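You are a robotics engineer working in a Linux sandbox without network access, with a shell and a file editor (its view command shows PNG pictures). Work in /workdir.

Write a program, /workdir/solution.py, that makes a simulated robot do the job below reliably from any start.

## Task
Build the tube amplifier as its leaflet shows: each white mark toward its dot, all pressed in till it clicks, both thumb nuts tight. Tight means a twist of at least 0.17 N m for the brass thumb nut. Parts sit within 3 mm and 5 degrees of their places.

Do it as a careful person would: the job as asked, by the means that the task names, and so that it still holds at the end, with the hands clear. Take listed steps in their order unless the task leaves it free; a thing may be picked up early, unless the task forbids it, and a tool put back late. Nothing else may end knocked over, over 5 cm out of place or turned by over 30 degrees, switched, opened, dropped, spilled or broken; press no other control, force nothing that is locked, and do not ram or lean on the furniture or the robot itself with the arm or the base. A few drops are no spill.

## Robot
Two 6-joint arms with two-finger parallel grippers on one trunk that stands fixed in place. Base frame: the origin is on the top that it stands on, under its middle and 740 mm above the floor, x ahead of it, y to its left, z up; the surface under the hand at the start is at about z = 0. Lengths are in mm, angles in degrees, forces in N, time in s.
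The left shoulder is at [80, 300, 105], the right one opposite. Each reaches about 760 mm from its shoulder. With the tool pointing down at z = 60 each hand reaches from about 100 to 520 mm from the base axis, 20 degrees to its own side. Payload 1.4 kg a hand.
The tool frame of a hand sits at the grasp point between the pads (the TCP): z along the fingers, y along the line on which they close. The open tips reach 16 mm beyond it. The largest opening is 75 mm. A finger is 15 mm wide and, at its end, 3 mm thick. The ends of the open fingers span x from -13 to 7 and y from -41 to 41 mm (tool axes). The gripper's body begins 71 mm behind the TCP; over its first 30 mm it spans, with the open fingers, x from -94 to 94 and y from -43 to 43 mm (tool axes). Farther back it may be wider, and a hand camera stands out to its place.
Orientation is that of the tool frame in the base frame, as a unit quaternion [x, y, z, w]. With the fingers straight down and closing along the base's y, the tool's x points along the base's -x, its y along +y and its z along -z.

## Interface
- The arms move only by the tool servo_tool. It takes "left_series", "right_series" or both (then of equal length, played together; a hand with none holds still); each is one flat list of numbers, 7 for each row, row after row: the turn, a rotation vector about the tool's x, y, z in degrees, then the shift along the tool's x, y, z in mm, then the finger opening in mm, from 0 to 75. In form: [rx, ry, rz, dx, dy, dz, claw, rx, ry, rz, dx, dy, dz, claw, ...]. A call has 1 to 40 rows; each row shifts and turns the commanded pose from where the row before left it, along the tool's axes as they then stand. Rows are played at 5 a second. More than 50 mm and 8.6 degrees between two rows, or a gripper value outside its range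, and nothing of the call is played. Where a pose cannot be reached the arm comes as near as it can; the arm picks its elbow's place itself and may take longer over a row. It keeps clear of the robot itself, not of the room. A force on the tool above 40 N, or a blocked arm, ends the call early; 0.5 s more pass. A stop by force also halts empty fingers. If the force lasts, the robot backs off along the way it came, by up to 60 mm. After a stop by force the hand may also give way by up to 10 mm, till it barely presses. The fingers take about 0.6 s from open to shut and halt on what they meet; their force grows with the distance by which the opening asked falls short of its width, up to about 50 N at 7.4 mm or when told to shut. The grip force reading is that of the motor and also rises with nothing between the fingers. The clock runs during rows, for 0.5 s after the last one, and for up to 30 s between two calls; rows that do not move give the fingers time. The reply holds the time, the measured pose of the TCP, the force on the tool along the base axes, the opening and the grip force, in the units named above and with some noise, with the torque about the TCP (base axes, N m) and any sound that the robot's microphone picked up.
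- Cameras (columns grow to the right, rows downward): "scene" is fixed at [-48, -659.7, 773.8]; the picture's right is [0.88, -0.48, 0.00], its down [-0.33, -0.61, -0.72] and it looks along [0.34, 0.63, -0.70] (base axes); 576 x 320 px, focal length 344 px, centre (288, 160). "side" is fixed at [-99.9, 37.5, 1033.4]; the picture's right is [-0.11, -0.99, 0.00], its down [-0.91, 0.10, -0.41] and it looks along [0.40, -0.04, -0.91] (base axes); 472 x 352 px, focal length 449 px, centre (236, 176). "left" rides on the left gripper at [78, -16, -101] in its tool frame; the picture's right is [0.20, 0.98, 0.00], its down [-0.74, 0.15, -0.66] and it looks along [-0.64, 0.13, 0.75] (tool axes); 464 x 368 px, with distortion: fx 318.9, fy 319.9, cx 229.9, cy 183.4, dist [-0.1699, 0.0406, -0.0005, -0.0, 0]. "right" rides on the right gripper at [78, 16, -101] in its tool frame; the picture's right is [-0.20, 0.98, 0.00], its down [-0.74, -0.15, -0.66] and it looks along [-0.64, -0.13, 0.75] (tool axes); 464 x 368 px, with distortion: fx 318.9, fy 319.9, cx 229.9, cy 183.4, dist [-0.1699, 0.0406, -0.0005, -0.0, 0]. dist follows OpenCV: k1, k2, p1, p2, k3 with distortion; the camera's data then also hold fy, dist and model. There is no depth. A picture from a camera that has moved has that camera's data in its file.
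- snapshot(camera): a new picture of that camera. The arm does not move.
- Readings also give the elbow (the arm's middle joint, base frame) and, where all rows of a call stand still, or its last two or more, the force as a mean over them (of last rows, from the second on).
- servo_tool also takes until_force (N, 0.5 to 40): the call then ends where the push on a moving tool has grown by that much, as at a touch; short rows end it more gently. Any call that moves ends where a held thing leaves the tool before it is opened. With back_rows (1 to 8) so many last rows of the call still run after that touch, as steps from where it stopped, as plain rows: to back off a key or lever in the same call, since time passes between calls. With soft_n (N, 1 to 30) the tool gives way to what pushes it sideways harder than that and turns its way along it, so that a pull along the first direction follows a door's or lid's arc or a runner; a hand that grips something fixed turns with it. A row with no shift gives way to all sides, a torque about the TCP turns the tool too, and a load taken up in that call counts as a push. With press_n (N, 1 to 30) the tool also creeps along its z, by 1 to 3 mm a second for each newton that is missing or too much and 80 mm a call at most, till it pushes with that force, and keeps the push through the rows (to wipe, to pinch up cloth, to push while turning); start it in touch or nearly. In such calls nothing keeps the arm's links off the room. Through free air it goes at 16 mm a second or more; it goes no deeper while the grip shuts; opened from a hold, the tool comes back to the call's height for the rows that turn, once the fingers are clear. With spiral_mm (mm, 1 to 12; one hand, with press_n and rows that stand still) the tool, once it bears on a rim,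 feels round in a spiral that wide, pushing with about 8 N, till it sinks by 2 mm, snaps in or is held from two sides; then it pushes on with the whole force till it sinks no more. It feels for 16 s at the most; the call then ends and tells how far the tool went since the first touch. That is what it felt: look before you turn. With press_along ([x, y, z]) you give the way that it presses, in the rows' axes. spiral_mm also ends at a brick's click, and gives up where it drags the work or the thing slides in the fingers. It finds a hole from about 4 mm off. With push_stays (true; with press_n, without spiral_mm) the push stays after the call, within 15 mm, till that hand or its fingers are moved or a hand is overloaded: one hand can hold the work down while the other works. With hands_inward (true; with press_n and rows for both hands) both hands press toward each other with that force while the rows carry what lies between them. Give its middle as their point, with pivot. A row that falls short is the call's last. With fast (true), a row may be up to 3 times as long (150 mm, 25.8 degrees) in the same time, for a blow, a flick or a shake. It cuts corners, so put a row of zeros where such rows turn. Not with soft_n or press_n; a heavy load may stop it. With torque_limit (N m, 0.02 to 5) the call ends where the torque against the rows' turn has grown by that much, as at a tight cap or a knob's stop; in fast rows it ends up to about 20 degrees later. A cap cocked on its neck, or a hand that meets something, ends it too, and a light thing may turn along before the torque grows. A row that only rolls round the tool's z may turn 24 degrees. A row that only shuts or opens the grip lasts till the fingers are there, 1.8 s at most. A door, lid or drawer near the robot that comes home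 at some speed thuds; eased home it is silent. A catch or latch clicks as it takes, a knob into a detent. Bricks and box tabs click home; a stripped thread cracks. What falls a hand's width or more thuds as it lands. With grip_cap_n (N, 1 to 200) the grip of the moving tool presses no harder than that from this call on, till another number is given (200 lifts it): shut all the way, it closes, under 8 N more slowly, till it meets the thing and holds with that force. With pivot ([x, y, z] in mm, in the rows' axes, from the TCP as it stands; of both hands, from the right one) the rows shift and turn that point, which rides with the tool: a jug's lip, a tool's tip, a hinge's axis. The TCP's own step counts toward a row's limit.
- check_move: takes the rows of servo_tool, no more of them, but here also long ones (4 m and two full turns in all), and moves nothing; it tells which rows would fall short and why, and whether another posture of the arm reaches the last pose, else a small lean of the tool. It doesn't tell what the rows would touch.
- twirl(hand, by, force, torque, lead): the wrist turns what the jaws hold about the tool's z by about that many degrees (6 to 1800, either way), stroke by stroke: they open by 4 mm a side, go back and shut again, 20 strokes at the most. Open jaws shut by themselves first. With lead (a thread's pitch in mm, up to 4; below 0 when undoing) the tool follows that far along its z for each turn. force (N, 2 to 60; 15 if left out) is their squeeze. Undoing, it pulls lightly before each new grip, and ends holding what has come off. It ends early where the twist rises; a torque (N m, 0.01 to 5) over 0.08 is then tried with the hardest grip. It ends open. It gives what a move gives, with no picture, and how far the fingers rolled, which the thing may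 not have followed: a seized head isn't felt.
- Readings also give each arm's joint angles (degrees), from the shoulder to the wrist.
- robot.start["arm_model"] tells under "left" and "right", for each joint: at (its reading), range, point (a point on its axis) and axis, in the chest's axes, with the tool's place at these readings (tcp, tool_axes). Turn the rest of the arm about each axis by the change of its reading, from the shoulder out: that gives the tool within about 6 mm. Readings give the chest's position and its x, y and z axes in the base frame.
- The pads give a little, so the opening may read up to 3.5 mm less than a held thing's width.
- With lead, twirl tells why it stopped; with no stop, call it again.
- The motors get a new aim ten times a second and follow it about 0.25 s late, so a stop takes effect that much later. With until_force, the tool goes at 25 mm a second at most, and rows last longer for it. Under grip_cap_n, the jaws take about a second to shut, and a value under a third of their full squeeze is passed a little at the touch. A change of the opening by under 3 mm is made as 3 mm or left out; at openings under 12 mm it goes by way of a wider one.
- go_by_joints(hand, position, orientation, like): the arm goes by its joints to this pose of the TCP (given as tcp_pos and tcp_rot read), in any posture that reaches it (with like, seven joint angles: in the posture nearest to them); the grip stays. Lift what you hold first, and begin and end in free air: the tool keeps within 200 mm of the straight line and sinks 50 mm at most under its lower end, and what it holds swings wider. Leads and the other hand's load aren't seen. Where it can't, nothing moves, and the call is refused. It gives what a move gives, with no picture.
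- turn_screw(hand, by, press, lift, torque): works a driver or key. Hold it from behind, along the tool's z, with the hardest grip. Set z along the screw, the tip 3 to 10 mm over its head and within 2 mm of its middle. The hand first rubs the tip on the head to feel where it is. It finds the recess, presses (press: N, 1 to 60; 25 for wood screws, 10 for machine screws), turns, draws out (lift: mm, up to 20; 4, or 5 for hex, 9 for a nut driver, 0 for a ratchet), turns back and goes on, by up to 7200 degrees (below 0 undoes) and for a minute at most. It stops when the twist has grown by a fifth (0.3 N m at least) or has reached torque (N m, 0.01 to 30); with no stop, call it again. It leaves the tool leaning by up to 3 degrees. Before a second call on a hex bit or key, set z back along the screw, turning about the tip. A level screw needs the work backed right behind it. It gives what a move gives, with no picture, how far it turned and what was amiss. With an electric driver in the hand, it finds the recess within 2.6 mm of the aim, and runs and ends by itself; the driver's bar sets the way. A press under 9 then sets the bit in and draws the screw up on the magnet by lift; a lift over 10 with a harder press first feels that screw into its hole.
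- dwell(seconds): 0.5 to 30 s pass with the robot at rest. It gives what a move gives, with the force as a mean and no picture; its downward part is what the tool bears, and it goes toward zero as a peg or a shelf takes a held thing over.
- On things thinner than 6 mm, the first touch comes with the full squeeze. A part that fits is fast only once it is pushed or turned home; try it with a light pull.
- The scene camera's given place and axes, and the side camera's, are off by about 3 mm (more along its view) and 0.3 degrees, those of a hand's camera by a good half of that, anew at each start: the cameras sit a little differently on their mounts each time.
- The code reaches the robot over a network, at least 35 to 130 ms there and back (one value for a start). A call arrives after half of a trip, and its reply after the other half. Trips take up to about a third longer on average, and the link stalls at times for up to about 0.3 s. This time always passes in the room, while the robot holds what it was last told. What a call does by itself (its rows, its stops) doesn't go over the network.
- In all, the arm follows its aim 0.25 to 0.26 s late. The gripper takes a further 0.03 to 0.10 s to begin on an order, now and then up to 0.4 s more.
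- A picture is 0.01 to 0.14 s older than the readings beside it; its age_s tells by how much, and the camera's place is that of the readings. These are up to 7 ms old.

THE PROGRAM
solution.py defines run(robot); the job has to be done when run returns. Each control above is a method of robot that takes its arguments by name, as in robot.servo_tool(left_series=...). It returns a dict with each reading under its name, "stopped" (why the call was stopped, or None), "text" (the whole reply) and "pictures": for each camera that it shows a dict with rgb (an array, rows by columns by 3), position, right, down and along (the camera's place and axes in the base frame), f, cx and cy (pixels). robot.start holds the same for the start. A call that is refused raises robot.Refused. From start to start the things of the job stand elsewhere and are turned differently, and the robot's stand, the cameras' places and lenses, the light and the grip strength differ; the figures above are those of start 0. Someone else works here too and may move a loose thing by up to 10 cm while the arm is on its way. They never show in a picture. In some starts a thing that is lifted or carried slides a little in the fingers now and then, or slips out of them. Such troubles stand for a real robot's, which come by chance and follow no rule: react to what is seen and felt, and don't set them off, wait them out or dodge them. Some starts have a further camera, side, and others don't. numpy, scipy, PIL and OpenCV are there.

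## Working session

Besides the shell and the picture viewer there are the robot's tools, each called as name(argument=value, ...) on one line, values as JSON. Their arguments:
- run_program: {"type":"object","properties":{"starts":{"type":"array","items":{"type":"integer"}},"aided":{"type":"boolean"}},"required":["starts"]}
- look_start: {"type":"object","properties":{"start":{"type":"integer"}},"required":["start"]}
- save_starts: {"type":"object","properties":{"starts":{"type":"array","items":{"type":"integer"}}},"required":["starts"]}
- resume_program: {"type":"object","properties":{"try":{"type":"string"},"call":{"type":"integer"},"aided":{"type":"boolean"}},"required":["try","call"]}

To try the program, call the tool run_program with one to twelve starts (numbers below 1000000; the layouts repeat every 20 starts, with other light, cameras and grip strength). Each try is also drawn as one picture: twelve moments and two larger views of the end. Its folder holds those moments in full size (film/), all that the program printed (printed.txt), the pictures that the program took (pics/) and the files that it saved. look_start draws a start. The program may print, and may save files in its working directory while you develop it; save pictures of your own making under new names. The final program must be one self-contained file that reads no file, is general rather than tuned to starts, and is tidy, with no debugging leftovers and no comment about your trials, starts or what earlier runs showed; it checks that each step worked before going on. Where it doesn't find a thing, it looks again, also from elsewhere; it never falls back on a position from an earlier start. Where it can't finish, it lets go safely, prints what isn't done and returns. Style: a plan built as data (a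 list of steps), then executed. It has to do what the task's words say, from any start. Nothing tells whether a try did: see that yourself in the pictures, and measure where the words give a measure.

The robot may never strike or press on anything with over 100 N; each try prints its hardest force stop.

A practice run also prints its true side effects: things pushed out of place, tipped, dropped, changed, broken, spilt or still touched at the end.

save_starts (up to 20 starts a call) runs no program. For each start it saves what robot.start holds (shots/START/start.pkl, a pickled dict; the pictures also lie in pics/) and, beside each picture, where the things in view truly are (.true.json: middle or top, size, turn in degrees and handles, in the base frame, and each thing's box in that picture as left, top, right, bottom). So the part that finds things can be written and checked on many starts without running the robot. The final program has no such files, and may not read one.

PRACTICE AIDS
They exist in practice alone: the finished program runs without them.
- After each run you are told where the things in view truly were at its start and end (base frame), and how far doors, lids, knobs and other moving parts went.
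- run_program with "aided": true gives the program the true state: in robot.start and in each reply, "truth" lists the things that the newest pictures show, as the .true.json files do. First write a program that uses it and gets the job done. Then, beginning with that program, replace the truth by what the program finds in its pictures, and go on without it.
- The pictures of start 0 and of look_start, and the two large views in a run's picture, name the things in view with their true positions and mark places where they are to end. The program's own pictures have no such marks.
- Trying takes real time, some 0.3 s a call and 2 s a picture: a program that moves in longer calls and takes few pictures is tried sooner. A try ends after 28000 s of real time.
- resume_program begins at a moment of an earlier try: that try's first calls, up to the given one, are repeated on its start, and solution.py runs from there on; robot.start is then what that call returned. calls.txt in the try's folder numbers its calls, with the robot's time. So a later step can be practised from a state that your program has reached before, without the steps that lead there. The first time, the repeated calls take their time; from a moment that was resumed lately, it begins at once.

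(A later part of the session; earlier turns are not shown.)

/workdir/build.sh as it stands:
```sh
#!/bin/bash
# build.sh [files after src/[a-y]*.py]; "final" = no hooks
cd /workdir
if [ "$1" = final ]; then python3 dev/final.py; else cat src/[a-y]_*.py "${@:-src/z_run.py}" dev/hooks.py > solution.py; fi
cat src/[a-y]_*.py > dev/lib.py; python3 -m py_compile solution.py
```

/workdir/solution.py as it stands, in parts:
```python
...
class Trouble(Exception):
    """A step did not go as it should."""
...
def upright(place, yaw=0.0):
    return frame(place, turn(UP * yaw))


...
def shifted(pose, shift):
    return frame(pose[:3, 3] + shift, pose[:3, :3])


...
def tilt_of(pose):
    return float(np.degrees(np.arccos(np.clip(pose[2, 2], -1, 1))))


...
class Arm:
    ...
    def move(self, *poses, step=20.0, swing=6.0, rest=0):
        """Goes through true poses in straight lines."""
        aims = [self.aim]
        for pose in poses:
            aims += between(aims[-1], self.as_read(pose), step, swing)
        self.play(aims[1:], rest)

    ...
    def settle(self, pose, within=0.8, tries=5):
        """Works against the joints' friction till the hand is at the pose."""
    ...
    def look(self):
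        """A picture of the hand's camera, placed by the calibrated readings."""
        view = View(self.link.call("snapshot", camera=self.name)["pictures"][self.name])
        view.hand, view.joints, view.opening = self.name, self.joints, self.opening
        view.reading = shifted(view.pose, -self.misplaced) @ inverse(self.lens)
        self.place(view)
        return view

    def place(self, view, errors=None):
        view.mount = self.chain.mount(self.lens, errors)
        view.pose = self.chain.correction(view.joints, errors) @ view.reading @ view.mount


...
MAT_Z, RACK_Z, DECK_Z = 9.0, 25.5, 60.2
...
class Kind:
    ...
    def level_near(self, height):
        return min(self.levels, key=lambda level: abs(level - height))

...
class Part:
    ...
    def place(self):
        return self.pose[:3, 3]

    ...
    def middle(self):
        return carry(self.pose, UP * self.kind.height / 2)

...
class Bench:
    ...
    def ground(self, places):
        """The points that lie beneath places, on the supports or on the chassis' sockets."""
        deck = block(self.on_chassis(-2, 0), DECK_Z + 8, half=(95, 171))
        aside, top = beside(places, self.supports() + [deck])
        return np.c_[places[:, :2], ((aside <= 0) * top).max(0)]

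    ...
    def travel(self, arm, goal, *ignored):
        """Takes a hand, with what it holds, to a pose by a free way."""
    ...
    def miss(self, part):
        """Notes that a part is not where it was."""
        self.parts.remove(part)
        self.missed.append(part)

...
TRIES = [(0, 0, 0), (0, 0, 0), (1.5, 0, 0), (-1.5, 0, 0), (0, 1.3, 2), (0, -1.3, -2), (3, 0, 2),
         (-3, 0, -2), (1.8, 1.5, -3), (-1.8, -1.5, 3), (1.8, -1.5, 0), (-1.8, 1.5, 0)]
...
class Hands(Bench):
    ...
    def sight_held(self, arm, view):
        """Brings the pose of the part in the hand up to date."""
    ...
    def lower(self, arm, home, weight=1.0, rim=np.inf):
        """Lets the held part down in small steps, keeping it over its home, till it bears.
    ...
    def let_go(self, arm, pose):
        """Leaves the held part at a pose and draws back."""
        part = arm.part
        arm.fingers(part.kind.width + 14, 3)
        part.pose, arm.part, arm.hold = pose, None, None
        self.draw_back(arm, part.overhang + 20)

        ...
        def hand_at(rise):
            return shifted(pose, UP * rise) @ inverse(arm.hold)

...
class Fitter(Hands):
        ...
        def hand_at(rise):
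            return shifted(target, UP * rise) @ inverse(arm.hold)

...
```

View /workdir/v/a.png

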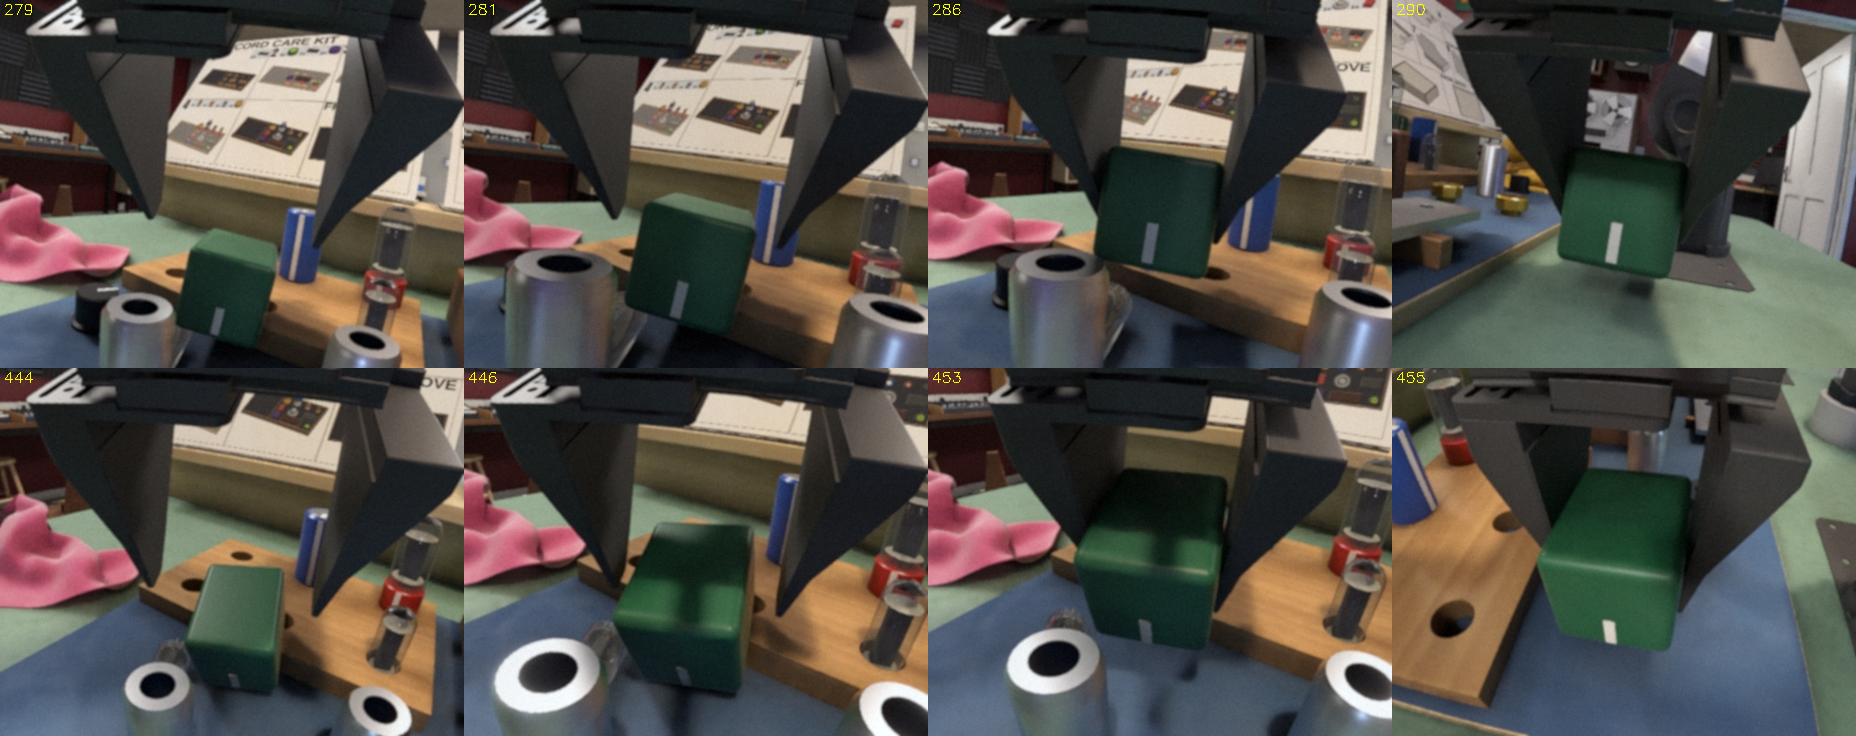

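```bash
cd /workdir; ./p <<'E'
cut('h_hands','        kind = arm.part.kind\n        depth = kind.depth\n','\n\nclass Fitter','''        part, depth = arm.part, arm.part.kind.depth
        self.travel(arm, hand_at(depth + 20))
        self.sight_held(arm, arm.look())
        for x, y, _ in TRIES[1:]:
            arm.move(shifted(hand_at(depth + 6), (x, y, 0)), step=6)
            arm.settle(shifted(hand_at(depth + 6), (x, y, 0)), 1.2, 3)
            down = self.lower(arm, shifted(pose, (x, y, -5)), rim=5.0) < 10
            if down or not depth or tilt_of(pose) > 20:
                return self.let_go(arm, pose)
        self.let_go(arm, pose)
        self.miss(part)
        raise Trouble("the %s has not come down in its place" % part.kind.name)
''')
sub('h_hands','''and abs(flat[2] - seen.middle[2]) < 5''','''and seen.middle[2] < flat[2] + 5''')
sub('g_bench','''            return Part(kind, upright([*seen.middle[:2], kind.level_near(seen.place[2])]))
''','''            x, y, z = self.ground(seen.middle[None])[0]
            return Part(kind, upright((x, y, min(z, DECK_Z))))
''')
sub('e_parts','''    def level_near(self, height):
        return min(self.levels, key=lambda level: abs(level - height))

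''','')
sub('h_hands','''        lowest = (planned[2, 3] if part.lying else kind.level_near(planned[2, 3])) - 2.0
''','''        levels = [planned[2, 3]] if part.lying else kind.levels
        lowest = min(levels, key=lambda level: abs(level - planned[2, 3])) - 2.0
''')
sub('z_run','ATTEMPTS = 12','ATTEMPTS = 10')
E
./build.sh final; awk 'length>100{print FILENAME": "FNR": "length}' solution.py; wc -l solution.py; ./build.sh; sed -n 80,140p dev/hooks.py | cut -c1-200; cat dev/st.py; for s in 5004 5005 5006 5007 5108 5209 5210 5411; do tail -1 runs/051_start$s/out.txt; done
```

```text
2719 solution.py
        import traceback; say('CRASH', traceback.format_exc())
    finally:
        _pickle.dump(_LOG, open('log.pkl', 'wb')); _pickle.dump(_JOINTS, open('joints.pkl', 'wb')); _pickle.dump(robot.start.get('truth'), open('truth0.pkl', 'wb')); say('real', round(_time.time() - t
def nut_truth(c):
    ts = [t for t in _R[0].truth or [] if 'nut' in t['name'] and np.linalg.norm(np.array(t['centre']) - c) < 30]
    return ts and (ts[0]['centre'], ts[0]['yaw'], ts[0]['foot_top_z'])
# forced faults, chosen by the start's number
_ST = int(_os.getcwd().split('start')[-1]) if 'start' in _os.getcwd() else -1
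_DONE = set()
def _once(key):
    if key in _DONE: return
    _DONE.add(key); raise Trouble('FORCED %s' % (key,))
if _ST // 1000 == 7:      # no hard press in the grip
    _press = Fitter.press
    def _press2(s, arm, home, forces): return _press(s, arm, home, (12,) if arm.part and forces[0] == 14 else forces)
    Fitter.press = _press2
if _ST // 1000 == 8:      # trouble with a part over its slot
    _lower = Hands.lower
    def _lower2(s, arm, home, *a, **k):
        who = _sys._getframe(1).f_code.co_name
        if who == 'insert' and arm.part.kind is RECTIFIER and 'doubt' not in _DONE: s.doubted = True; _DONE.add('doubt')
        if who in ('insert', 'start_nut'): _once(arm.part.kind.name)
        return _lower(s, arm, home, *a, **k)
    Hands.lower = _lower2
    _lb = Guard.lower_bar
    def _lb2(s, homes): _once('bar'); return _lb(s, homes)
    Guard.lower_bar = _lb2
if _ST // 1000 == 9:      # trouble with a part in its slot
    _ins = Fitter.insert
    def _ins2(s, arm, slot, home):
        r = _ins(s, arm, slot, home); _once(slot.kind.name); return r
    Fitter.insert = _ins2
    _sn = Builder.start_nut
    def _sn2(s, arm, slot): _sn(s, arm, slot); _once('nut')
    Builder.start_nut = _sn2
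    _wind = wind
    def wind(*a): _once('wind'); return _wind(*a)
    _pb = Guard.pick_bar
    def _pb2(s, bar):
        _pb(s, bar)
        if 'one' not in _DONE: s.arms['left'].fingers(60, 4); _once('one')
    Guard.pick_bar = _pb2
if _ST // 1000 == 6:      # let parts fall over on purpose
    _rng = np.random.default_rng(_ST); _K = [TRANSFORMER, CAPACITOR, POWER_TUBE, SMALL_TUBE, SHIELD, RECTIFIER, KNOB]
    _KS = [_K[(_ST + i) % 7] for i in (0, 2, 3)]
    ATTEMPTS = 5
    _travel = Bench.travel
    def _travel2(s, arm, goal, *a):
        kind = arm.part and arm.part.kind
        if kind in _KS and kind.name not in _DONE and _sys._getframe(1).f_code.co_name == 'approach':
            _DONE.add(kind.name); poses = [arm.pose]
            for p in route(arm, goal, hand_and_load(arm), s.blocks()): poses += between(poses[-1], p, 10, 5)
            k = int(_rng.uniform(0.02, 0.9) * len(poses)) + 1
            arm.move(*poses[1:k + 1], rest=1); say('NOTE dropped', kind.name, (arm.pose @ arm.hold)[:3, 3])
            arm.fingers(kind.width + 10, 6); arm.fingers(0, 3); arm.move(*poses[k:], rest=1); return
        return _travel(s, arm, goal, *a)
    Bench.travel = _travel2
    PLAN = [p for p in PLAN if not p.slot or p.slot.kind not in (BAR, NUT)]
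    _su = Hands.stand_up
    def _su2(s, part):
        def tr(): return [(t['name'][:8], t['centre'], t['tilt']) for t in _R[0].truth or [] if np.linalg.norm(np.array(t['centre']) - part.middle) < 30]
import sys,glob,re
for d in sorted(glob.glob('/workdir/runs/%03d_*'%int(sys.argv[1])),key=lambda d:int(d.split('start')[1])):
    L=open(d+'/out.txt').read().split('\n'); row=[]; notes=[]; last=None; tries=0
    for l in L:
        m=re.match(r'\[(\d+)\]\s+(.*)',l)
        if not m: 
            if l.strip() and len(sys.argv)>2: notes.append(l[:150])
            continue
        n,t=m.groups()
        if t.startswith('press'):
            last=t.split()[1]; tries+=last=='6'
        if t.startswith('RESULT'): row.append('%s%s%s'%(last,'' if 'snap' in t or 'shield' in t else '!','' if tries<2 else 'x%d'%tries)); tries=0
        if t.startswith(('TROUBLE','CRASH','SLID','STOP','NOTE')): notes.append('[%s] %s'%(n,t[:130]))
    print(d.split('/')[-1],' '.join(row)); print('\n'.join('     '+x for x in notes))
[391] real 2125 cpu 378
[480] real 2186 cpu 443
[1091] real 6765 cpu 2095
[832] real 4091 cpu 924
[538] real 5022 cpu 2056
[677] real 3540 cpu 957
[620] real 2640 cpu 454
[908] real 5343 cpu 1886
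```

run_program(starts=[252,253,254,255,256,257,258,259,260,261,262,263])

```text
start 252: the program ran to its end; ended at 1661 s after 1087 calls; force stops 0; side effects: none; picture: runs/052_start252/film.png
truly, at the start (base frame, mm): amplifier chassis middle [351.0, -36.0, 97.0], turned -89.0 degrees; guard bar middle [199.0, -38.0, 24.0], turned -89.0 degrees; output transformer middle [411.0, 342.0, 47.0], turned -72.0 degrees; can capacitor middle [412.0, 267.0, 49.0], turned -86.0 degrees; red-based power tube middle [413.0, 192.0, 58.0], turned -100.0 degrees; control knob middle [256.0, 341.0, 20.0], turned -114.0 degrees; output transformer middle [419.0, -338.0, 47.0], turned -67.0 degrees; can capacitor middle [420.0, -413.0, 49.0], turned -81.0 degrees; red-based power tube middle [418.0, -263.0, 58.0], turned -95.0 degrees; control knob middle [265.0, -415.0, 20.0], turned -109.0 degrees; black-based rectifier tube middle [343.0, -264.0, 64.0], turned -62.0 degrees; small tube middle [338.0, 192.0, 37.0], turned -76.0 degrees; tube shield middle [257.0, 266.0, 36.0], turned -90.0 degrees; small tube middle [337.0, 267.0, 37.0], turned -104.0 degrees; tube shield middle [264.0, -340.0, 36.0], turned -118.0 degrees; small tube middle [344.0, -339.0, 37.0], turned -71.0 degrees
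truly, at the end (base frame, mm): amplifier chassis middle [351.0, -37.0, 97.0], turned -89.0 degrees; guard bar middle [353.0, -37.0, 176.0], turned -89.0 degrees; output transformer middle [411.0, 79.0, 96.0], turned -89.0 degrees; can capacitor middle [413.0, 4.0, 99.0], turned -89.0 degrees; red-based power tube middle [352.0, 28.0, 107.0], turned -88.0 degrees; control knob middle [287.0, 88.0, 72.0], turned -89.0 degrees; output transformer middle [414.0, -151.0, 96.0], turned -90.0 degrees; can capacitor middle [414.0, -76.0, 98.0], turned -89.0 degrees; red-based power tube middle [354.0, -102.0, 107.0], turned -89.0 degrees; control knob middle [290.0, -162.0, 72.0], turned -89.0 degrees; black-based rectifier tube middle [353.0, -37.0, 113.0], turned -89.0 degrees; small tube middle [291.0, -37.0, 88.0], turned -97.0 degrees; tube shield middle [290.0, 19.0, 93.0], turned -80.0 degrees; small tube middle [290.0, 19.0, 88.0], turned -95.0 degrees; tube shield middle [292.0, -93.0, 93.0], turned -138.0 degrees; small tube middle [291.0, -93.0, 88.0], turned -84.0 degrees
fit the left transformer: left hand out of reach, approached as far as the arm can: row 1 (row 1: joint 4 at its end (1 is at the shoulder); short by 4.0 mm and 1.0 degrees)
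fit the left power tube: the left hand finds no free way

start 253: the program ran to its end; ended at 1598 s after 995 calls; force stops 0; side effects: none; picture: runs/052_start253/film.png
truly, at the start (base frame, mm): amplifier chassis middle [358.0, -45.0, 97.0], turned -92.0 degrees; guard bar middle [206.0, -41.0, 24.0], turned -92.0 degrees; output transformer middle [433.0, 331.0, 47.0], turned -75.0 degrees; can capacitor middle [431.0, 256.0, 49.0], turned -89.0 degrees; red-based power tube middle [429.0, 181.0, 58.0], turned -103.0 degrees; control knob middle [278.0, 335.0, 20.0], turned -117.0 degrees; output transformer middle [415.0, -350.0, 47.0], turned -70.0 degrees; can capacitor middle [413.0, -425.0, 49.0], turned -84.0 degrees; red-based power tube middle [417.0, -275.0, 58.0], turned -98.0 degrees; control knob middle [258.0, -421.0, 20.0], turned -112.0 degrees; black-based rectifier tube middle [342.0, -273.0, 64.0], turned -65.0 degrees; small tube middle [354.0, 183.0, 37.0], turned -79.0 degrees; tube shield middle [276.0, 260.0, 36.0], turned -93.0 degrees; small tube middle [356.0, 258.0, 37.0], turned -107.0 degrees; tube shield middle [260.0, -346.0, 36.0], turned -121.0 degrees; small tube middle [340.0, -348.0, 37.0], turned -74.0 degrees
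truly, at the end (base frame, mm): amplifier chassis middle [358.0, -45.0, 97.0], turned -91.0 degrees; guard bar middle [360.0, -44.0, 176.0], turned -91.0 degrees; output transformer middle [423.0, 68.0, 96.0], turned -91.0 degrees; can capacitor middle [422.0, -7.0, 98.0], turned -91.0 degrees; red-based power tube middle [362.0, 20.0, 107.0], turned -92.0 degrees; control knob middle [300.0, 82.0, 72.0], turned -91.0 degrees; output transformer middle [417.0, -162.0, 96.0], turned -92.0 degrees; can capacitor middle [420.0, -87.0, 98.0], turned -90.0 degrees; red-based power tube middle [359.0, -110.0, 107.0], turned -91.0 degrees; control knob middle [293.0, -168.0, 72.0], turned -93.0 degrees; black-based rectifier tube middle [360.0, -45.0, 113.0], turned -92.0 degrees; small tube middle [298.0, -44.0, 88.0], turned -78.0 degrees; tube shield middle [300.0, 12.0, 93.0], turned -73.0 degrees; small tube middle [300.0, 12.0, 88.0], turned -97.0 degrees; tube shield middle [297.0, -99.0, 93.0], turned -140.0 degrees; small tube middle [297.0, -99.0, 88.0], turned -85.0 degrees
fit the left thumb nut: the thumb nut is not where it was

start 254: the program ran to its end; ended at 1630 s after 984 calls; force stops 0; side effects: none; picture: runs/052_start254/film.png
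truly, at the start (base frame, mm): amplifier chassis middle [355.0, -30.0, 97.0], turned -90.0 degrees; guard bar middle [203.0, -30.0, 24.0], turned -90.0 degrees; output transformer middle [420.0, 348.0, 47.0], turned -73.0 degrees; can capacitor middle [420.0, 273.0, 49.0], turned -87.0 degrees; red-based power tube middle [420.0, 198.0, 58.0], turned -101.0 degrees; control knob middle [265.0, 348.0, 20.0], turned -115.0 degrees; output transformer middle [420.0, -333.0, 47.0], turned -68.0 degrees; can capacitor middle [420.0, -408.0, 49.0], turned -82.0 degrees; red-based power tube middle [420.0, -258.0, 58.0], turned -96.0 degrees; control knob middle [265.0, -408.0, 20.0], turned -110.0 degrees; black-based rectifier tube middle [345.0, -258.0, 64.0], turned -63.0 degrees; small tube middle [345.0, 198.0, 37.0], turned -77.0 degrees; tube shield middle [265.0, 273.0, 36.0], turned -91.0 degrees; small tube middle [345.0, 273.0, 37.0], turned -105.0 degrees; tube shield middle [265.0, -333.0, 36.0], turned -119.0 degrees; small tube middle [345.0, -333.0, 37.0], turned -72.0 degrees
truly, at the end (base frame, mm): amplifier chassis middle [355.0, -30.0, 97.0], turned -90.0 degrees; guard bar middle [358.0, -30.0, 176.0], turned -90.0 degrees; output transformer middle [417.0, 85.0, 96.0], turned -89.0 degrees; can capacitor middle [418.0, 10.0, 99.0], turned -90.0 degrees; red-based power tube middle [357.0, 35.0, 107.0], turned -90.0 degrees; control knob middle [293.0, 95.0, 72.0], turned -90.0 degrees; output transformer middle [417.0, -145.0, 96.0], turned -90.0 degrees; can capacitor middle [417.0, -70.0, 98.0], turned -89.0 degrees; red-based power tube middle [357.0, -95.0, 107.0], turned -90.0 degrees; control knob middle [293.0, -155.0, 72.0], turned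 -90.0 degrees; black-based rectifier tube middle [357.0, -30.0, 113.0], turned -90.0 degrees; small tube middle [295.0, -30.0, 88.0], turned -77.0 degrees; tube shield middle [295.0, 26.0, 93.0], turned -71.0 degrees; small tube middle [295.0, 26.0, 88.0], turned -95.0 degrees; tube shield middle [295.0, -85.0, 93.0], turned -149.0 degrees; small tube middle [295.0, -86.0, 88.0], turned -83.0 degrees

start 255: the program ran to its end; ended at 1638 s after 989 calls; force stops 0; side effects: none; picture: runs/052_start255/film.png
truly, at the start (base frame, mm): amplifier chassis middle [355.0, -30.0, 97.0], turned -90.0 degrees; guard bar middle [203.0, -30.0, 24.0], turned -90.0 degrees; output transformer middle [420.0, 348.0, 47.0], turned -73.0 degrees; can capacitor middle [420.0, 273.0, 49.0], turned -87.0 degrees; red-based power tube middle [420.0, 198.0, 58.0], turned -101.0 degrees; control knob middle [265.0, 348.0, 20.0], turned -115.0 degrees; output transformer middle [420.0, -333.0, 47.0], turned -68.0 degrees; can capacitor middle [420.0, -408.0, 49.0], turned -82.0 degrees; red-based power tube middle [420.0, -258.0, 58.0], turned -96.0 degrees; control knob middle [265.0, -408.0, 20.0], turned -110.0 degrees; black-based rectifier tube middle [345.0, -258.0, 64.0], turned -63.0 degrees; small tube middle [345.0, 198.0, 37.0], turned -77.0 degrees; tube shield middle [265.0, 273.0, 36.0], turned -91.0 degrees; small tube middle [345.0, 273.0, 37.0], turned -105.0 degrees; tube shield middle [265.0, -333.0, 36.0], turned -119.0 degrees; small tube middle [345.0, -333.0, 37.0], turned -72.0 degrees
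truly, at the end (base frame, mm): amplifier chassis middle [355.0, -30.0, 97.0], turned -90.0 degrees; guard bar middle [356.0, -29.0, 176.0], turned -90.0 degrees; output transformer middle [417.0, 85.0, 96.0], turned -89.0 degrees; can capacitor middle [417.0, 10.0, 98.0], turned -90.0 degrees; red-based power tube middle [357.0, 35.0, 107.0], turned -90.0 degrees; control knob middle [293.0, 95.0, 72.0], turned -90.0 degrees; output transformer middle [417.0, -145.0, 96.0], turned -91.0 degrees; can capacitor middle [417.0, -70.0, 98.0], turned -90.0 degrees; red-based power tube middle [357.0, -95.0, 107.0], turned -90.0 degrees; control knob middle [293.0, -155.0, 72.0], turned -90.0 degrees; black-based rectifier tube middle [357.0, -30.0, 113.0], turned -91.0 degrees; small tube middle [295.0, -30.0, 88.0], turned -77.0 degrees; tube shield middle [295.0, 26.0, 93.0], turned -81.0 degrees; small tube middle [295.0, 26.0, 88.0], turned -95.0 degrees; tube shield middle [295.0, -85.0, 93.0], turned -149.0 degrees; small tube middle [295.0, -86.0, 88.0], turned -82.0 degrees

start 256: the program ran to its end; ended at 1642 s after 1059 calls; force stops 0; side effects: none; picture: runs/052_start256/film.png
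truly, at the start (base frame, mm): amplifier chassis middle [355.0, -30.0, 97.0], turned -90.0 degrees; guard bar middle [203.0, -30.0, 24.0], turned -90.0 degrees; output transformer middle [420.0, 348.0, 47.0], turned -73.0 degrees; can capacitor middle [420.0, 273.0, 49.0], turned -87.0 degrees; red-based power tube middle [420.0, 198.0, 58.0], turned -101.0 degrees; control knob middle [265.0, 348.0, 20.0], turned -115.0 degrees; output transformer middle [420.0, -333.0, 47.0], turned -68.0 degrees; can capacitor middle [420.0, -408.0, 49.0], turned -82.0 degrees; red-based power tube middle [420.0, -258.0, 58.0], turned -96.0 degrees; control knob middle [265.0, -408.0, 20.0], turned -110.0 degrees; black-based rectifier tube middle [345.0, -258.0, 64.0], turned -63.0 degrees; small tube middle [345.0, 198.0, 37.0], turned -77.0 degrees; tube shield middle [265.0, 273.0, 36.0], turned -91.0 degrees; small tube middle [345.0, 273.0, 37.0], turned -105.0 degrees; tube shield middle [265.0, -333.0, 36.0], turned -119.0 degrees; small tube middle [345.0, -333.0, 37.0], turned -72.0 degrees
truly, at the end (base frame, mm): amplifier chassis middle [355.0, -30.0, 97.0], turned -90.0 degrees; guard bar middle [358.0, -30.0, 176.0], turned -90.0 degrees; output transformer middle [417.0, 85.0, 96.0], turned -89.0 degrees; can capacitor middle [418.0, 10.0, 98.0], turned -90.0 degrees; red-based power tube middle [357.0, 35.0, 107.0], turned -90.0 degrees; control knob middle [293.0, 95.0, 72.0], turned -90.0 degrees; output transformer middle [417.0, -145.0, 96.0], turned -90.0 degrees; can capacitor middle [417.0, -70.0, 98.0], turned -89.0 degrees; red-based power tube middle [357.0, -95.0, 107.0], turned -91.0 degrees; control knob middle [293.0, -155.0, 72.0], turned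 -89.0 degrees; black-based rectifier tube middle [357.0, -30.0, 113.0], turned -91.0 degrees; small tube middle [295.0, -30.0, 88.0], turned -76.0 degrees; tube shield middle [295.0, 26.0, 93.0], turned -81.0 degrees; small tube middle [295.0, 26.0, 88.0], turned -95.0 degrees; tube shield middle [296.0, -86.0, 93.0], turned -109.0 degrees; small tube middle [295.0, -86.0, 88.0], turned -82.0 degrees
fit the right thumb nut: the thumb nut is not where it was

start 257: the program ran to its end; ended at 1552 s after 1002 calls; force stops 0; side effects: none; picture: runs/052_start257/film.png
truly, at the start (base frame, mm): amplifier chassis middle [355.0, -30.0, 97.0], turned -90.0 degrees; guard bar middle [203.0, -30.0, 24.0], turned -90.0 degrees; output transformer middle [420.0, 348.0, 47.0], turned -73.0 degrees; can capacitor middle [420.0, 273.0, 49.0], turned -87.0 degrees; red-based power tube middle [420.0, 198.0, 58.0], turned -101.0 degrees; control knob middle [265.0, 348.0, 20.0], turned -115.0 degrees; output transformer middle [420.0, -333.0, 47.0], turned -68.0 degrees; can capacitor middle [420.0, -408.0, 49.0], turned -82.0 degrees; red-based power tube middle [420.0, -258.0, 58.0], turned -96.0 degrees; control knob middle [265.0, -408.0, 20.0], turned -110.0 degrees; black-based rectifier tube middle [345.0, -258.0, 64.0], turned -63.0 degrees; small tube middle [345.0, 198.0, 37.0], turned -77.0 degrees; tube shield middle [265.0, 273.0, 36.0], turned -91.0 degrees; small tube middle [345.0, 273.0, 37.0], turned -105.0 degrees; tube shield middle [265.0, -333.0, 36.0], turned -119.0 degrees; small tube middle [345.0, -333.0, 37.0], turned -72.0 degrees
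truly, at the end (base frame, mm): amplifier chassis middle [355.0, -30.0, 97.0], turned -90.0 degrees; guard bar middle [358.0, -30.0, 176.0], turned -90.0 degrees; output transformer middle [417.0, 85.0, 96.0], turned -90.0 degrees; can capacitor middle [417.0, 10.0, 98.0], turned -91.0 degrees; red-based power tube middle [357.0, 35.0, 107.0], turned -89.0 degrees; control knob middle [293.0, 95.0, 72.0], turned -92.0 degrees; output transformer middle [418.0, -145.0, 96.0], turned -90.0 degrees; can capacitor middle [418.0, -70.0, 98.0], turned -90.0 degrees; red-based power tube middle [357.0, -95.0, 107.0], turned -91.0 degrees; control knob middle [294.0, -155.0, 72.0], turned -90.0 degrees; black-based rectifier tube middle [357.0, -30.0, 113.0], turned -91.0 degrees; small tube middle [295.0, -30.0, 88.0], turned -76.0 degrees; tube shield middle [295.0, 26.0, 93.0], turned -81.0 degrees; small tube middle [295.0, 26.0, 88.0], turned -95.0 degrees; tube shield middle [296.0, -86.0, 93.0], turned -138.0 degrees; small tube middle [295.0, -86.0, 88.0], turned -82.0 degrees

start 258: the program ran to its end; ended at 1557 s after 952 calls; force stops 0; side effects: none; picture: runs/052_start258/film.png
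truly, at the start (base frame, mm): amplifier chassis middle [355.0, -30.0, 97.0], turned -90.0 degrees; guard bar middle [203.0, -30.0, 24.0], turned -90.0 degrees; output transformer middle [420.0, 348.0, 47.0], turned -73.0 degrees; can capacitor middle [420.0, 273.0, 49.0], turned -87.0 degrees; red-based power tube middle [420.0, 198.0, 58.0], turned -101.0 degrees; control knob middle [265.0, 348.0, 20.0], turned -115.0 degrees; output transformer middle [420.0, -333.0, 47.0], turned -68.0 degrees; can capacitor middle [420.0, -408.0, 49.0], turned -82.0 degrees; red-based power tube middle [420.0, -258.0, 58.0], turned -96.0 degrees; control knob middle [265.0, -408.0, 20.0], turned -110.0 degrees; black-based rectifier tube middle [345.0, -258.0, 64.0], turned -63.0 degrees; small tube middle [345.0, 198.0, 37.0], turned -77.0 degrees; tube shield middle [265.0, 273.0, 36.0], turned -91.0 degrees; small tube middle [345.0, 273.0, 37.0], turned -105.0 degrees; tube shield middle [265.0, -333.0, 36.0], turned -119.0 degrees; small tube middle [345.0, -333.0, 37.0], turned -72.0 degrees
truly, at the end (base frame, mm): amplifier chassis middle [355.0, -30.0, 97.0], turned -90.0 degrees; guard bar middle [357.0, -30.0, 176.0], turned -90.0 degrees; output transformer middle [417.0, 85.0, 96.0], turned -90.0 degrees; can capacitor middle [417.0, 10.0, 98.0], turned -90.0 degrees; red-based power tube middle [357.0, 35.0, 107.0], turned -90.0 degrees; control knob middle [293.0, 95.0, 72.0], turned -91.0 degrees; output transformer middle [417.0, -145.0, 96.0], turned -90.0 degrees; can capacitor middle [417.0, -70.0, 98.0], turned -90.0 degrees; red-based power tube middle [357.0, -95.0, 107.0], turned -89.0 degrees; control knob middle [293.0, -155.0, 72.0], turned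 -89.0 degrees; black-based rectifier tube middle [357.0, -30.0, 113.0], turned -90.0 degrees; small tube middle [295.0, -30.0, 88.0], turned -76.0 degrees; tube shield middle [295.0, 26.0, 93.0], turned -81.0 degrees; small tube middle [295.0, 26.0, 88.0], turned -95.0 degrees; tube shield middle [295.0, -86.0, 93.0], turned -108.0 degrees; small tube middle [295.0, -86.0, 88.0], turned -82.0 degrees

start 259: the program ran to its end; ended at 1528 s after 961 calls; force stops 0; side effects: none; picture: runs/052_start259/film.png
truly, at the start (base frame, mm): amplifier chassis middle [355.0, -30.0, 97.0], turned -90.0 degrees; guard bar middle [203.0, -30.0, 24.0], turned -90.0 degrees; output transformer middle [420.0, 348.0, 47.0], turned -73.0 degrees; can capacitor middle [420.0, 273.0, 49.0], turned -87.0 degrees; red-based power tube middle [420.0, 198.0, 58.0], turned -101.0 degrees; control knob middle [265.0, 348.0, 20.0], turned -115.0 degrees; output transformer middle [420.0, -333.0, 47.0], turned -68.0 degrees; can capacitor middle [420.0, -408.0, 49.0], turned -82.0 degrees; red-based power tube middle [420.0, -258.0, 58.0], turned -96.0 degrees; control knob middle [265.0, -408.0, 20.0], turned -110.0 degrees; black-based rectifier tube middle [345.0, -258.0, 64.0], turned -63.0 degrees; small tube middle [345.0, 198.0, 37.0], turned -77.0 degrees; tube shield middle [265.0, 273.0, 36.0], turned -91.0 degrees; small tube middle [345.0, 273.0, 37.0], turned -105.0 degrees; tube shield middle [265.0, -333.0, 36.0], turned -119.0 degrees; small tube middle [345.0, -333.0, 37.0], turned -72.0 degrees
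truly, at the end (base frame, mm): amplifier chassis middle [355.0, -30.0, 97.0], turned -90.0 degrees; guard bar middle [358.0, -29.0, 176.0], turned -90.0 degrees; output transformer middle [417.0, 85.0, 96.0], turned -89.0 degrees; can capacitor middle [418.0, 10.0, 98.0], turned -90.0 degrees; red-based power tube middle [357.0, 35.0, 107.0], turned -90.0 degrees; control knob middle [293.0, 95.0, 72.0], turned -90.0 degrees; output transformer middle [417.0, -145.0, 96.0], turned -91.0 degrees; can capacitor middle [417.0, -70.0, 98.0], turned -90.0 degrees; red-based power tube middle [357.0, -95.0, 107.0], turned -90.0 degrees; control knob middle [293.0, -155.0, 72.0], turned -90.0 degrees; black-based rectifier tube middle [357.0, -30.0, 113.0], turned -90.0 degrees; small tube middle [295.0, -30.0, 88.0], turned -76.0 degrees; tube shield middle [295.0, 26.0, 93.0], turned -81.0 degrees; small tube middle [295.0, 26.0, 88.0], turned -95.0 degrees; tube shield middle [296.0, -86.0, 93.0], turned -108.0 degrees; small tube middle [295.0, -86.0, 88.0], turned -82.0 degrees

start 260: the program ran to its end; ended at 1706 s after 1016 calls; force stops 0; side effects: none; picture: runs/052_start260/film.png
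truly, at the start (base frame, mm): amplifier chassis middle [355.0, -30.0, 97.0], turned -90.0 degrees; guard bar middle [203.0, -30.0, 24.0], turned -90.0 degrees; output transformer middle [420.0, 348.0, 47.0], turned -73.0 degrees; can capacitor middle [420.0, 273.0, 49.0], turned -87.0 degrees; red-based power tube middle [420.0, 198.0, 58.0], turned -101.0 degrees; control knob middle [265.0, 348.0, 20.0], turned -115.0 degrees; output transformer middle [420.0, -333.0, 47.0], turned -68.0 degrees; can capacitor middle [420.0, -408.0, 49.0], turned -82.0 degrees; red-based power tube middle [420.0, -258.0, 58.0], turned -96.0 degrees; control knob middle [265.0, -408.0, 20.0], turned -110.0 degrees; black-based rectifier tube middle [345.0, -258.0, 64.0], turned -63.0 degrees; small tube middle [345.0, 198.0, 37.0], turned -77.0 degrees; tube shield middle [265.0, 273.0, 36.0], turned -91.0 degrees; small tube middle [345.0, 273.0, 37.0], turned -105.0 degrees; tube shield middle [265.0, -333.0, 36.0], turned -119.0 degrees; small tube middle [345.0, -333.0, 37.0], turned -72.0 degrees
truly, at the end (base frame, mm): amplifier chassis middle [355.0, -30.0, 97.0], turned -90.0 degrees; guard bar middle [357.0, -31.0, 176.0], turned -90.0 degrees; output transformer middle [417.0, 85.0, 96.0], turned -90.0 degrees; can capacitor middle [417.0, 10.0, 98.0], turned -90.0 degrees; red-based power tube middle [357.0, 35.0, 107.0], turned -90.0 degrees; control knob middle [293.0, 95.0, 72.0], turned -90.0 degrees; output transformer middle [417.0, -145.0, 96.0], turned -91.0 degrees; can capacitor middle [417.0, -70.0, 98.0], turned -89.0 degrees; red-based power tube middle [357.0, -95.0, 107.0], turned -90.0 degrees; control knob middle [293.0, -155.0, 72.0], turned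 -89.0 degrees; black-based rectifier tube middle [357.0, -30.0, 113.0], turned -90.0 degrees; small tube middle [295.0, -30.0, 88.0], turned -76.0 degrees; tube shield middle [295.0, 26.0, 93.0], turned -71.0 degrees; small tube middle [295.0, 26.0, 88.0], turned -95.0 degrees; tube shield middle [295.0, -86.0, 93.0], turned -129.0 degrees; small tube middle [295.0, -86.0, 88.0], turned -82.0 degrees
fit the rectifier tube: a small tube is not where it was

start 261: the program ran to its end; ended at 1586 s after 951 calls; force stops 0; side effects: none; picture: runs/052_start261/film.png
truly, at the start (base frame, mm): amplifier chassis middle [355.0, -30.0, 97.0], turned -90.0 degrees; guard bar middle [203.0, -30.0, 24.0], turned -90.0 degrees; output transformer middle [420.0, 348.0, 47.0], turned -73.0 degrees; can capacitor middle [420.0, 273.0, 49.0], turned -87.0 degrees; red-based power tube middle [420.0, 198.0, 58.0], turned -101.0 degrees; control knob middle [265.0, 348.0, 20.0], turned -115.0 degrees; output transformer middle [420.0, -333.0, 47.0], turned -68.0 degrees; can capacitor middle [420.0, -408.0, 49.0], turned -82.0 degrees; red-based power tube middle [420.0, -258.0, 58.0], turned -96.0 degrees; control knob middle [265.0, -408.0, 20.0], turned -110.0 degrees; black-based rectifier tube middle [345.0, -258.0, 64.0], turned -63.0 degrees; small tube middle [345.0, 198.0, 37.0], turned -77.0 degrees; tube shield middle [265.0, 273.0, 36.0], turned -91.0 degrees; small tube middle [345.0, 273.0, 37.0], turned -105.0 degrees; tube shield middle [265.0, -333.0, 36.0], turned -119.0 degrees; small tube middle [345.0, -333.0, 37.0], turned -72.0 degrees
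truly, at the end (base frame, mm): amplifier chassis middle [355.0, -30.0, 97.0], turned -90.0 degrees; guard bar middle [357.0, -30.0, 176.0], turned -90.0 degrees; output transformer middle [417.0, 85.0, 96.0], turned -89.0 degrees; can capacitor middle [418.0, 10.0, 98.0], turned -90.0 degrees; red-based power tube middle [357.0, 35.0, 107.0], turned -90.0 degrees; control knob middle [293.0, 95.0, 72.0], turned -89.0 degrees; output transformer middle [417.0, -145.0, 96.0], turned -90.0 degrees; can capacitor middle [417.0, -70.0, 98.0], turned -89.0 degrees; red-based power tube middle [357.0, -95.0, 107.0], turned -90.0 degrees; control knob middle [293.0, -155.0, 72.0], turned -91.0 degrees; black-based rectifier tube middle [357.0, -30.0, 113.0], turned -91.0 degrees; small tube middle [295.0, -30.0, 88.0], turned -76.0 degrees; tube shield middle [295.0, 26.0, 93.0], turned -81.0 degrees; small tube middle [295.0, 26.0, 88.0], turned -95.0 degrees; tube shield middle [295.0, -87.0, 93.0], turned -108.0 degrees; small tube middle [295.0, -86.0, 88.0], turned -83.0 degrees

start 262: the program ran to its end; ended at 1576 s after 983 calls; force stops 0; side effects: none; picture: runs/052_start262/film.png
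truly, at the start (base frame, mm): amplifier chassis middle [357.0, -28.0, 97.0], turned -91.0 degrees; guard bar middle [205.0, -25.0, 24.0], turned -91.0 degrees; output transformer middle [427.0, 349.0, 47.0], turned -74.0 degrees; can capacitor middle [426.0, 274.0, 49.0], turned -88.0 degrees; red-based power tube middle [425.0, 199.0, 58.0], turned -102.0 degrees; control knob middle [272.0, 352.0, 20.0], turned -116.0 degrees; output transformer middle [417.0, -332.0, 47.0], turned -69.0 degrees; can capacitor middle [416.0, -407.0, 49.0], turned -83.0 degrees; red-based power tube middle [418.0, -257.0, 58.0], turned -97.0 degrees; control knob middle [261.0, -404.0, 20.0], turned -111.0 degrees; black-based rectifier tube middle [343.0, -255.0, 64.0], turned -64.0 degrees; small tube middle [350.0, 201.0, 37.0], turned -78.0 degrees; tube shield middle [271.0, 277.0, 36.0], turned -92.0 degrees; small tube middle [351.0, 276.0, 37.0], turned -106.0 degrees; tube shield middle [262.0, -329.0, 36.0], turned -120.0 degrees; small tube middle [342.0, -330.0, 37.0], turned -73.0 degrees
truly, at the end (base frame, mm): amplifier chassis middle [357.0, -28.0, 97.0], turned -91.0 degrees; guard bar middle [359.0, -28.0, 176.0], turned -91.0 degrees; output transformer middle [421.0, 86.0, 96.0], turned -90.0 degrees; can capacitor middle [419.0, 11.0, 98.0], turned -91.0 degrees; red-based power tube middle [360.0, 37.0, 107.0], turned -90.0 degrees; control knob middle [297.0, 98.0, 72.0], turned -90.0 degrees; output transformer middle [417.0, -144.0, 96.0], turned -91.0 degrees; can capacitor middle [418.0, -69.0, 98.0], turned -90.0 degrees; red-based power tube middle [358.0, -93.0, 107.0], turned -91.0 degrees; control knob middle [293.0, -152.0, 72.0], turned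 -91.0 degrees; black-based rectifier tube middle [359.0, -28.0, 113.0], turned -92.0 degrees; small tube middle [297.0, -27.0, 88.0], turned -77.0 degrees; tube shield middle [298.0, 29.0, 94.0], turned -72.0 degrees; small tube middle [298.0, 29.0, 88.0], turned -76.0 degrees; tube shield middle [296.0, -83.0, 93.0], turned -111.0 degrees; small tube middle [296.0, -83.0, 88.0], turned -84.0 degrees
fit the left capacitor: the left hand finds no free way

start 263: the program ran to its end; ended at 1607 s after 981 calls; force stops 0; side effects: none; picture: runs/052_start263/film.png
truly, at the start (base frame, mm): amplifier chassis middle [349.0, -38.0, 97.0], turned -89.0 degrees; guard bar middle [197.0, -39.0, 24.0], turned -89.0 degrees; output transformer middle [411.0, 341.0, 47.0], turned -72.0 degrees; can capacitor middle [411.0, 266.0, 49.0], turned -86.0 degrees; red-based power tube middle [412.0, 191.0, 58.0], turned -100.0 degrees; control knob middle [256.0, 339.0, 20.0], turned -114.0 degrees; output transformer middle [417.0, -340.0, 47.0], turned -67.0 degrees; can capacitor middle [418.0, -415.0, 49.0], turned -81.0 degrees; red-based power tube middle [416.0, -265.0, 58.0], turned -95.0 degrees; control knob middle [263.0, -417.0, 20.0], turned -109.0 degrees; black-based rectifier tube middle [341.0, -266.0, 64.0], turned -62.0 degrees; small tube middle [337.0, 190.0, 37.0], turned -76.0 degrees; tube shield middle [256.0, 264.0, 36.0], turned -90.0 degrees; small tube middle [336.0, 265.0, 37.0], turned -104.0 degrees; tube shield middle [262.0, -342.0, 36.0], turned -118.0 degrees; small tube middle [342.0, -341.0, 37.0], turned -71.0 degrees
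truly, at the end (base frame, mm): amplifier chassis middle [349.0, -38.0, 97.0], turned -89.0 degrees; guard bar middle [351.0, -37.0, 176.0], turned -89.0 degrees; output transformer middle [410.0, 78.0, 96.0], turned -89.0 degrees; can capacitor middle [411.0, 3.0, 98.0], turned -90.0 degrees; red-based power tube middle [350.0, 27.0, 107.0], turned -90.0 degrees; control knob middle [286.0, 87.0, 72.0], turned -91.0 degrees; output transformer middle [412.0, -152.0, 96.0], turned -90.0 degrees; can capacitor middle [412.0, -77.0, 98.0], turned -89.0 degrees; red-based power tube middle [352.0, -103.0, 107.0], turned -90.0 degrees; control knob middle [288.0, -163.0, 72.0], turned -90.0 degrees; black-based rectifier tube middle [351.0, -38.0, 113.0], turned -90.0 degrees; small tube middle [289.0, -38.0, 88.0], turned -76.0 degrees; tube shield middle [288.0, 18.0, 93.0], turned -81.0 degrees; small tube middle [288.0, 18.0, 88.0], turned -94.0 degrees; small tube middle [290.0, -94.0, 88.0], turned -82.0 degrees; tube shield middle [289.0, -38.0, 93.0], turned -86.0 degrees
```

```bash
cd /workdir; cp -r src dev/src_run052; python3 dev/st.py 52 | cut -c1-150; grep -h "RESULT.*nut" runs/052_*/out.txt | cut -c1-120
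```

```text
052_start252 22 22 22 22 18 22 18 18x2 18 18x2 22 22 22 22 26 26! 26!
     [57] NOTE survey 0 []
     [69] SLID [-0.5  0.7  5.9  0.1 -1.6  0.3]
     [69] SLID [-0.  -0.  -0.8 -0.1 -1.1 -0.1]
     [73] TROUBLE fit the left transformer left hand out of reach, approached as far as the arm can: row 1 (row 1: joint 4 at its end (1 is 
     [211] NOTE confirmed chassis True
     [241] SLID [ 4.1 -0.3 11.9  2.  -0.4  5.4]
     [242] TROUBLE fit the left power tube the left hand finds no free way
     [784] SLID [0.4 0.2 0.6 0.  1.7 0. ]
     [788] SLID [-1.2 -0.1  1.   0.  -2.8 -0. ]
052_start253 26 22 22 18 22 22 18 18 18 18 18 22 22 18 26 26! 26!
     [57] NOTE survey 0 []
     [831] TROUBLE fit the left thumb nut the thumb nut is not where it was
     [847] NOTE fallen thumb nut 3 [([211.0, 26.0, 17.0], -152, 0, 0.9), ([213.0, 26.0, 11.0], 56, 2, 1.4), ([211.0, 26.0, 17.0], -138, 180, 
     [847] NOTE gathered thumb nut [210.4 -42.1   9. ] 0 [211.   25.9   9.6]
052_start254 22 26 22 22 10 22 22 18 18x4 18 18 22 22 22 22 22! 22!
     [57] NOTE survey 0 []
052_start255 22 26 18 22 14 18 22 18 18 18 22 22x2 22 18 26 26! 26!
     [57] NOTE survey 0 []
     [716] SLID [-0.   0.1  2.1  0.1 -4.6  0. ]
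     [716] SLID [-0.6 -0.   0.3 -0.  -2.  -0.1]
052_start256 26x2 26 22 18 14 18 22 18 18x4 18 22x2 22x5 22 18 26 26! 26!
     [57] NOTE survey 0 []
     [349] SLID [-0.7 -0.1 -1.9 -0.1 -3.3  0.4]
     [787] TROUBLE fit the right thumb nut the thumb nut is not where it was
     [801] NOTE fallen thumb nut 3 [([216.0, -224.0, 17.0], 153, 0, 0.86), ([219.0, -224.0, 10.0], -144, 3, 1.32), ([216.0, -224.0, 17.0], 16
     [801] NOTE gathered thumb nut [ 264.5 -259.     9.2] 0 [ 215.7 -224.1    9.9]
052_start257 26 30 22 18 10 14 18 18 14 18x2 22x2 22 22x2 18 26 26! 26!
     [57] NOTE survey 0 []
     [378] SLID [ 0.8  0.3  0.7  0.1  2.6 -0. ]
052_start258 26 26 22 22 18 14 14 18 18 18 22 22 22x2 22 22 22! 22!
     [57] NOTE survey 0 []
     [349] SLID [ 0.2  0.2  0.9 -0.3  0.9 -0.2]
052_start259 22 22 22 18 18 18 22 18 18 18 22 22x2 22 26 18 18! 18!
     [57] NOTE survey 0 []
     [110] SLID [-0.6 -0.3  5.4  0.  -2.5 -0.1]
     [470] SLID [ 1.3  0.1  2.6 -0.2 -0.4  0. ]
     [843] SLID [-0.9  0.   2.1 -0.1 -4.   0. ]
     [843] SLID [-0.5  0.1  0.4  0.1 -1.3  0. ]
052_start260 26 26 22 22 14 18 18 18 18 18 18 22 22 18 22 22! 22!
     [57] NOTE survey 0 ['thumb nut']
     [101] NOTE fallen thumb nut 3 [([204.0, -257.0, 17.0], 122, 0, 0.48), ([206.0, -258.0, 12.0], -178, 2, 1.0), ([204.0, -257.0, 17.0], 130
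     [101] NOTE survey 30 []
     [227] NOTE confirmed chassis True
     [285] TROUBLE fit the rectifier tube a small tube is not where it was
     [291] NOTE gathered small tube [ 343.9 -333.1    9.1] 0 [ 344.8 -333.9    8.8]
     [521] SLID [ 1.8  0.2  3.2 -0.  -0.4  0. ]
052_start261 26 22 22 18 18 18 14 18 18 18 22 22 22 22 18 18! 18!
     [57] NOTE survey 0 []
     [691] SLID [ 0.1 -0.3  4.   0.1 -3.8  0. ]
     [691] SLID [ 0.   0.  -0.3 -0.1 -0.9 -0. ]
052_start262 26 26 18 22 18 14 18 18 14 18 22 22 22x2 18 18 18! 18!
     [57] NOTE survey 0 []
     [169] SLID [ 9.7 -0.1 25.8  0.4 -0.2  0.7]
     [170] TROUBLE fit the left capacitor the left hand finds no free way
     [301] SLID [ 4.9 -0.2 20.3 -1.2 -0.6 -5.5]
052_start263 26 26 18 18 22 18 22 18x2 18 18 22 22 22 22x2 18 18! 18!
     [57] NOTE survey 0 []
[895] RESULT right thumb nut [ 1.3  1.3 -0.1] [ 0.2  0.5 -0.4] []
[1086] RESULT left thumb nut [ 1.5  0.7 -0.2] [-0.8  0.4  0.1] []
[807] RESULT right thumb nut [0.1 0.3 0.7] [-0.6 -1.4 -0. ] []
[994] RESULT left thumb nut [0.2 0.3 0.6] [-0.8 -0.7  0.7] []
[821] RESULT right thumb nut [0.  1.9 0.4] [-0.1 -0.6 -0.1] []
[983] RESULT left thumb nut [0.7 0.2 0.5] [-1.6 -0.2  0.5] []
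[830] RESULT right thumb nut [0.2 0.7 0.3] [ 0.2 -1.   0.1] []
[988] RESULT left thumb nut [0.8 0.6 0.5] [-0.4 -0.5  0.7] []
[913] RESULT right thumb nut [ 1.9  2.6 -0.6] [-0.4  1.5 -1.3] []
[1058] RESULT left thumb nut [1.5 0.6 0.8] [-1.1  0.5  0.6] []
[831] RESULT right thumb nut [0.1 0.8 0.7] [-0.8 -0.5  0.4] []
[1001] RESULT left thumb nut [ 0.7 -0.8  1.1] [-2.   0.4  0.7] []
[806] RESULT right thumb nut [0.6 0.1 0.6] [-0.2 -0.5  0.2] []
[951] RESULT left thumb nut [0.5 0.4 0.7] [-1.2  0.2  0.8] []
[811] RESULT right thumb nut [0.8 0.6 0.7] [-0.6 -1.5  0. ] []
[960] RESULT left thumb nut [1.5 0.5 0.5] [-1.3 -0.9  0.4] []
[852] RESULT right thumb nut [0.4 1.  0.5] [ 1.1  0.4 -0.3] []
[1015] RESULT left thumb nut [0.5 0.2 0.5] [-1.3  0.5  0.6] []
[809] RESULT right thumb nut [ 0.9  0.9 -0.1] [ 0.6 -0.6 -0.3] []
[950] RESULT left thumb nut [0.9 0.7 0.8] [-1.1 -1.   0.7] []
[822] RESULT right thumb nut [-0.1 -0.1  0.6] [-0.4  0.1  0.1] []
[982] RESULT left thumb nut [1.2 0.1 0.4] [-0.   0.4  0.3] []
[827] RESULT right thumb nut [1.1 1.3 0. ] [ 0.1 -0.4 -0.1] []
[980] RESULT left thumb nut [0.2 0.6 1.1] [-1.1  0.   0.5] []
```

```bash
cd /workdir; ls runs/052_start252 runs/052_start252/film | head -50; python3 -c "
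import cv2;print(cv2.imread('runs/052_start252/film.png').shape)"
```

```text
runs/052_start252:
calls.txt
film
film.png
io.txt
joints.pkl
log.pkl
out.txt
pics
printed.txt
solution.py
state
truth0.pkl

runs/052_start252/film:
00_0s.png
01_58s.png
02_94s.png
03_185s.png
04_266s.png
05_401s.png
06_558s.png
07_816s.png
08_953s.png
09_1174s.png
10_1376s.png
11_1661s.png
(1000, 1280, 3)
```

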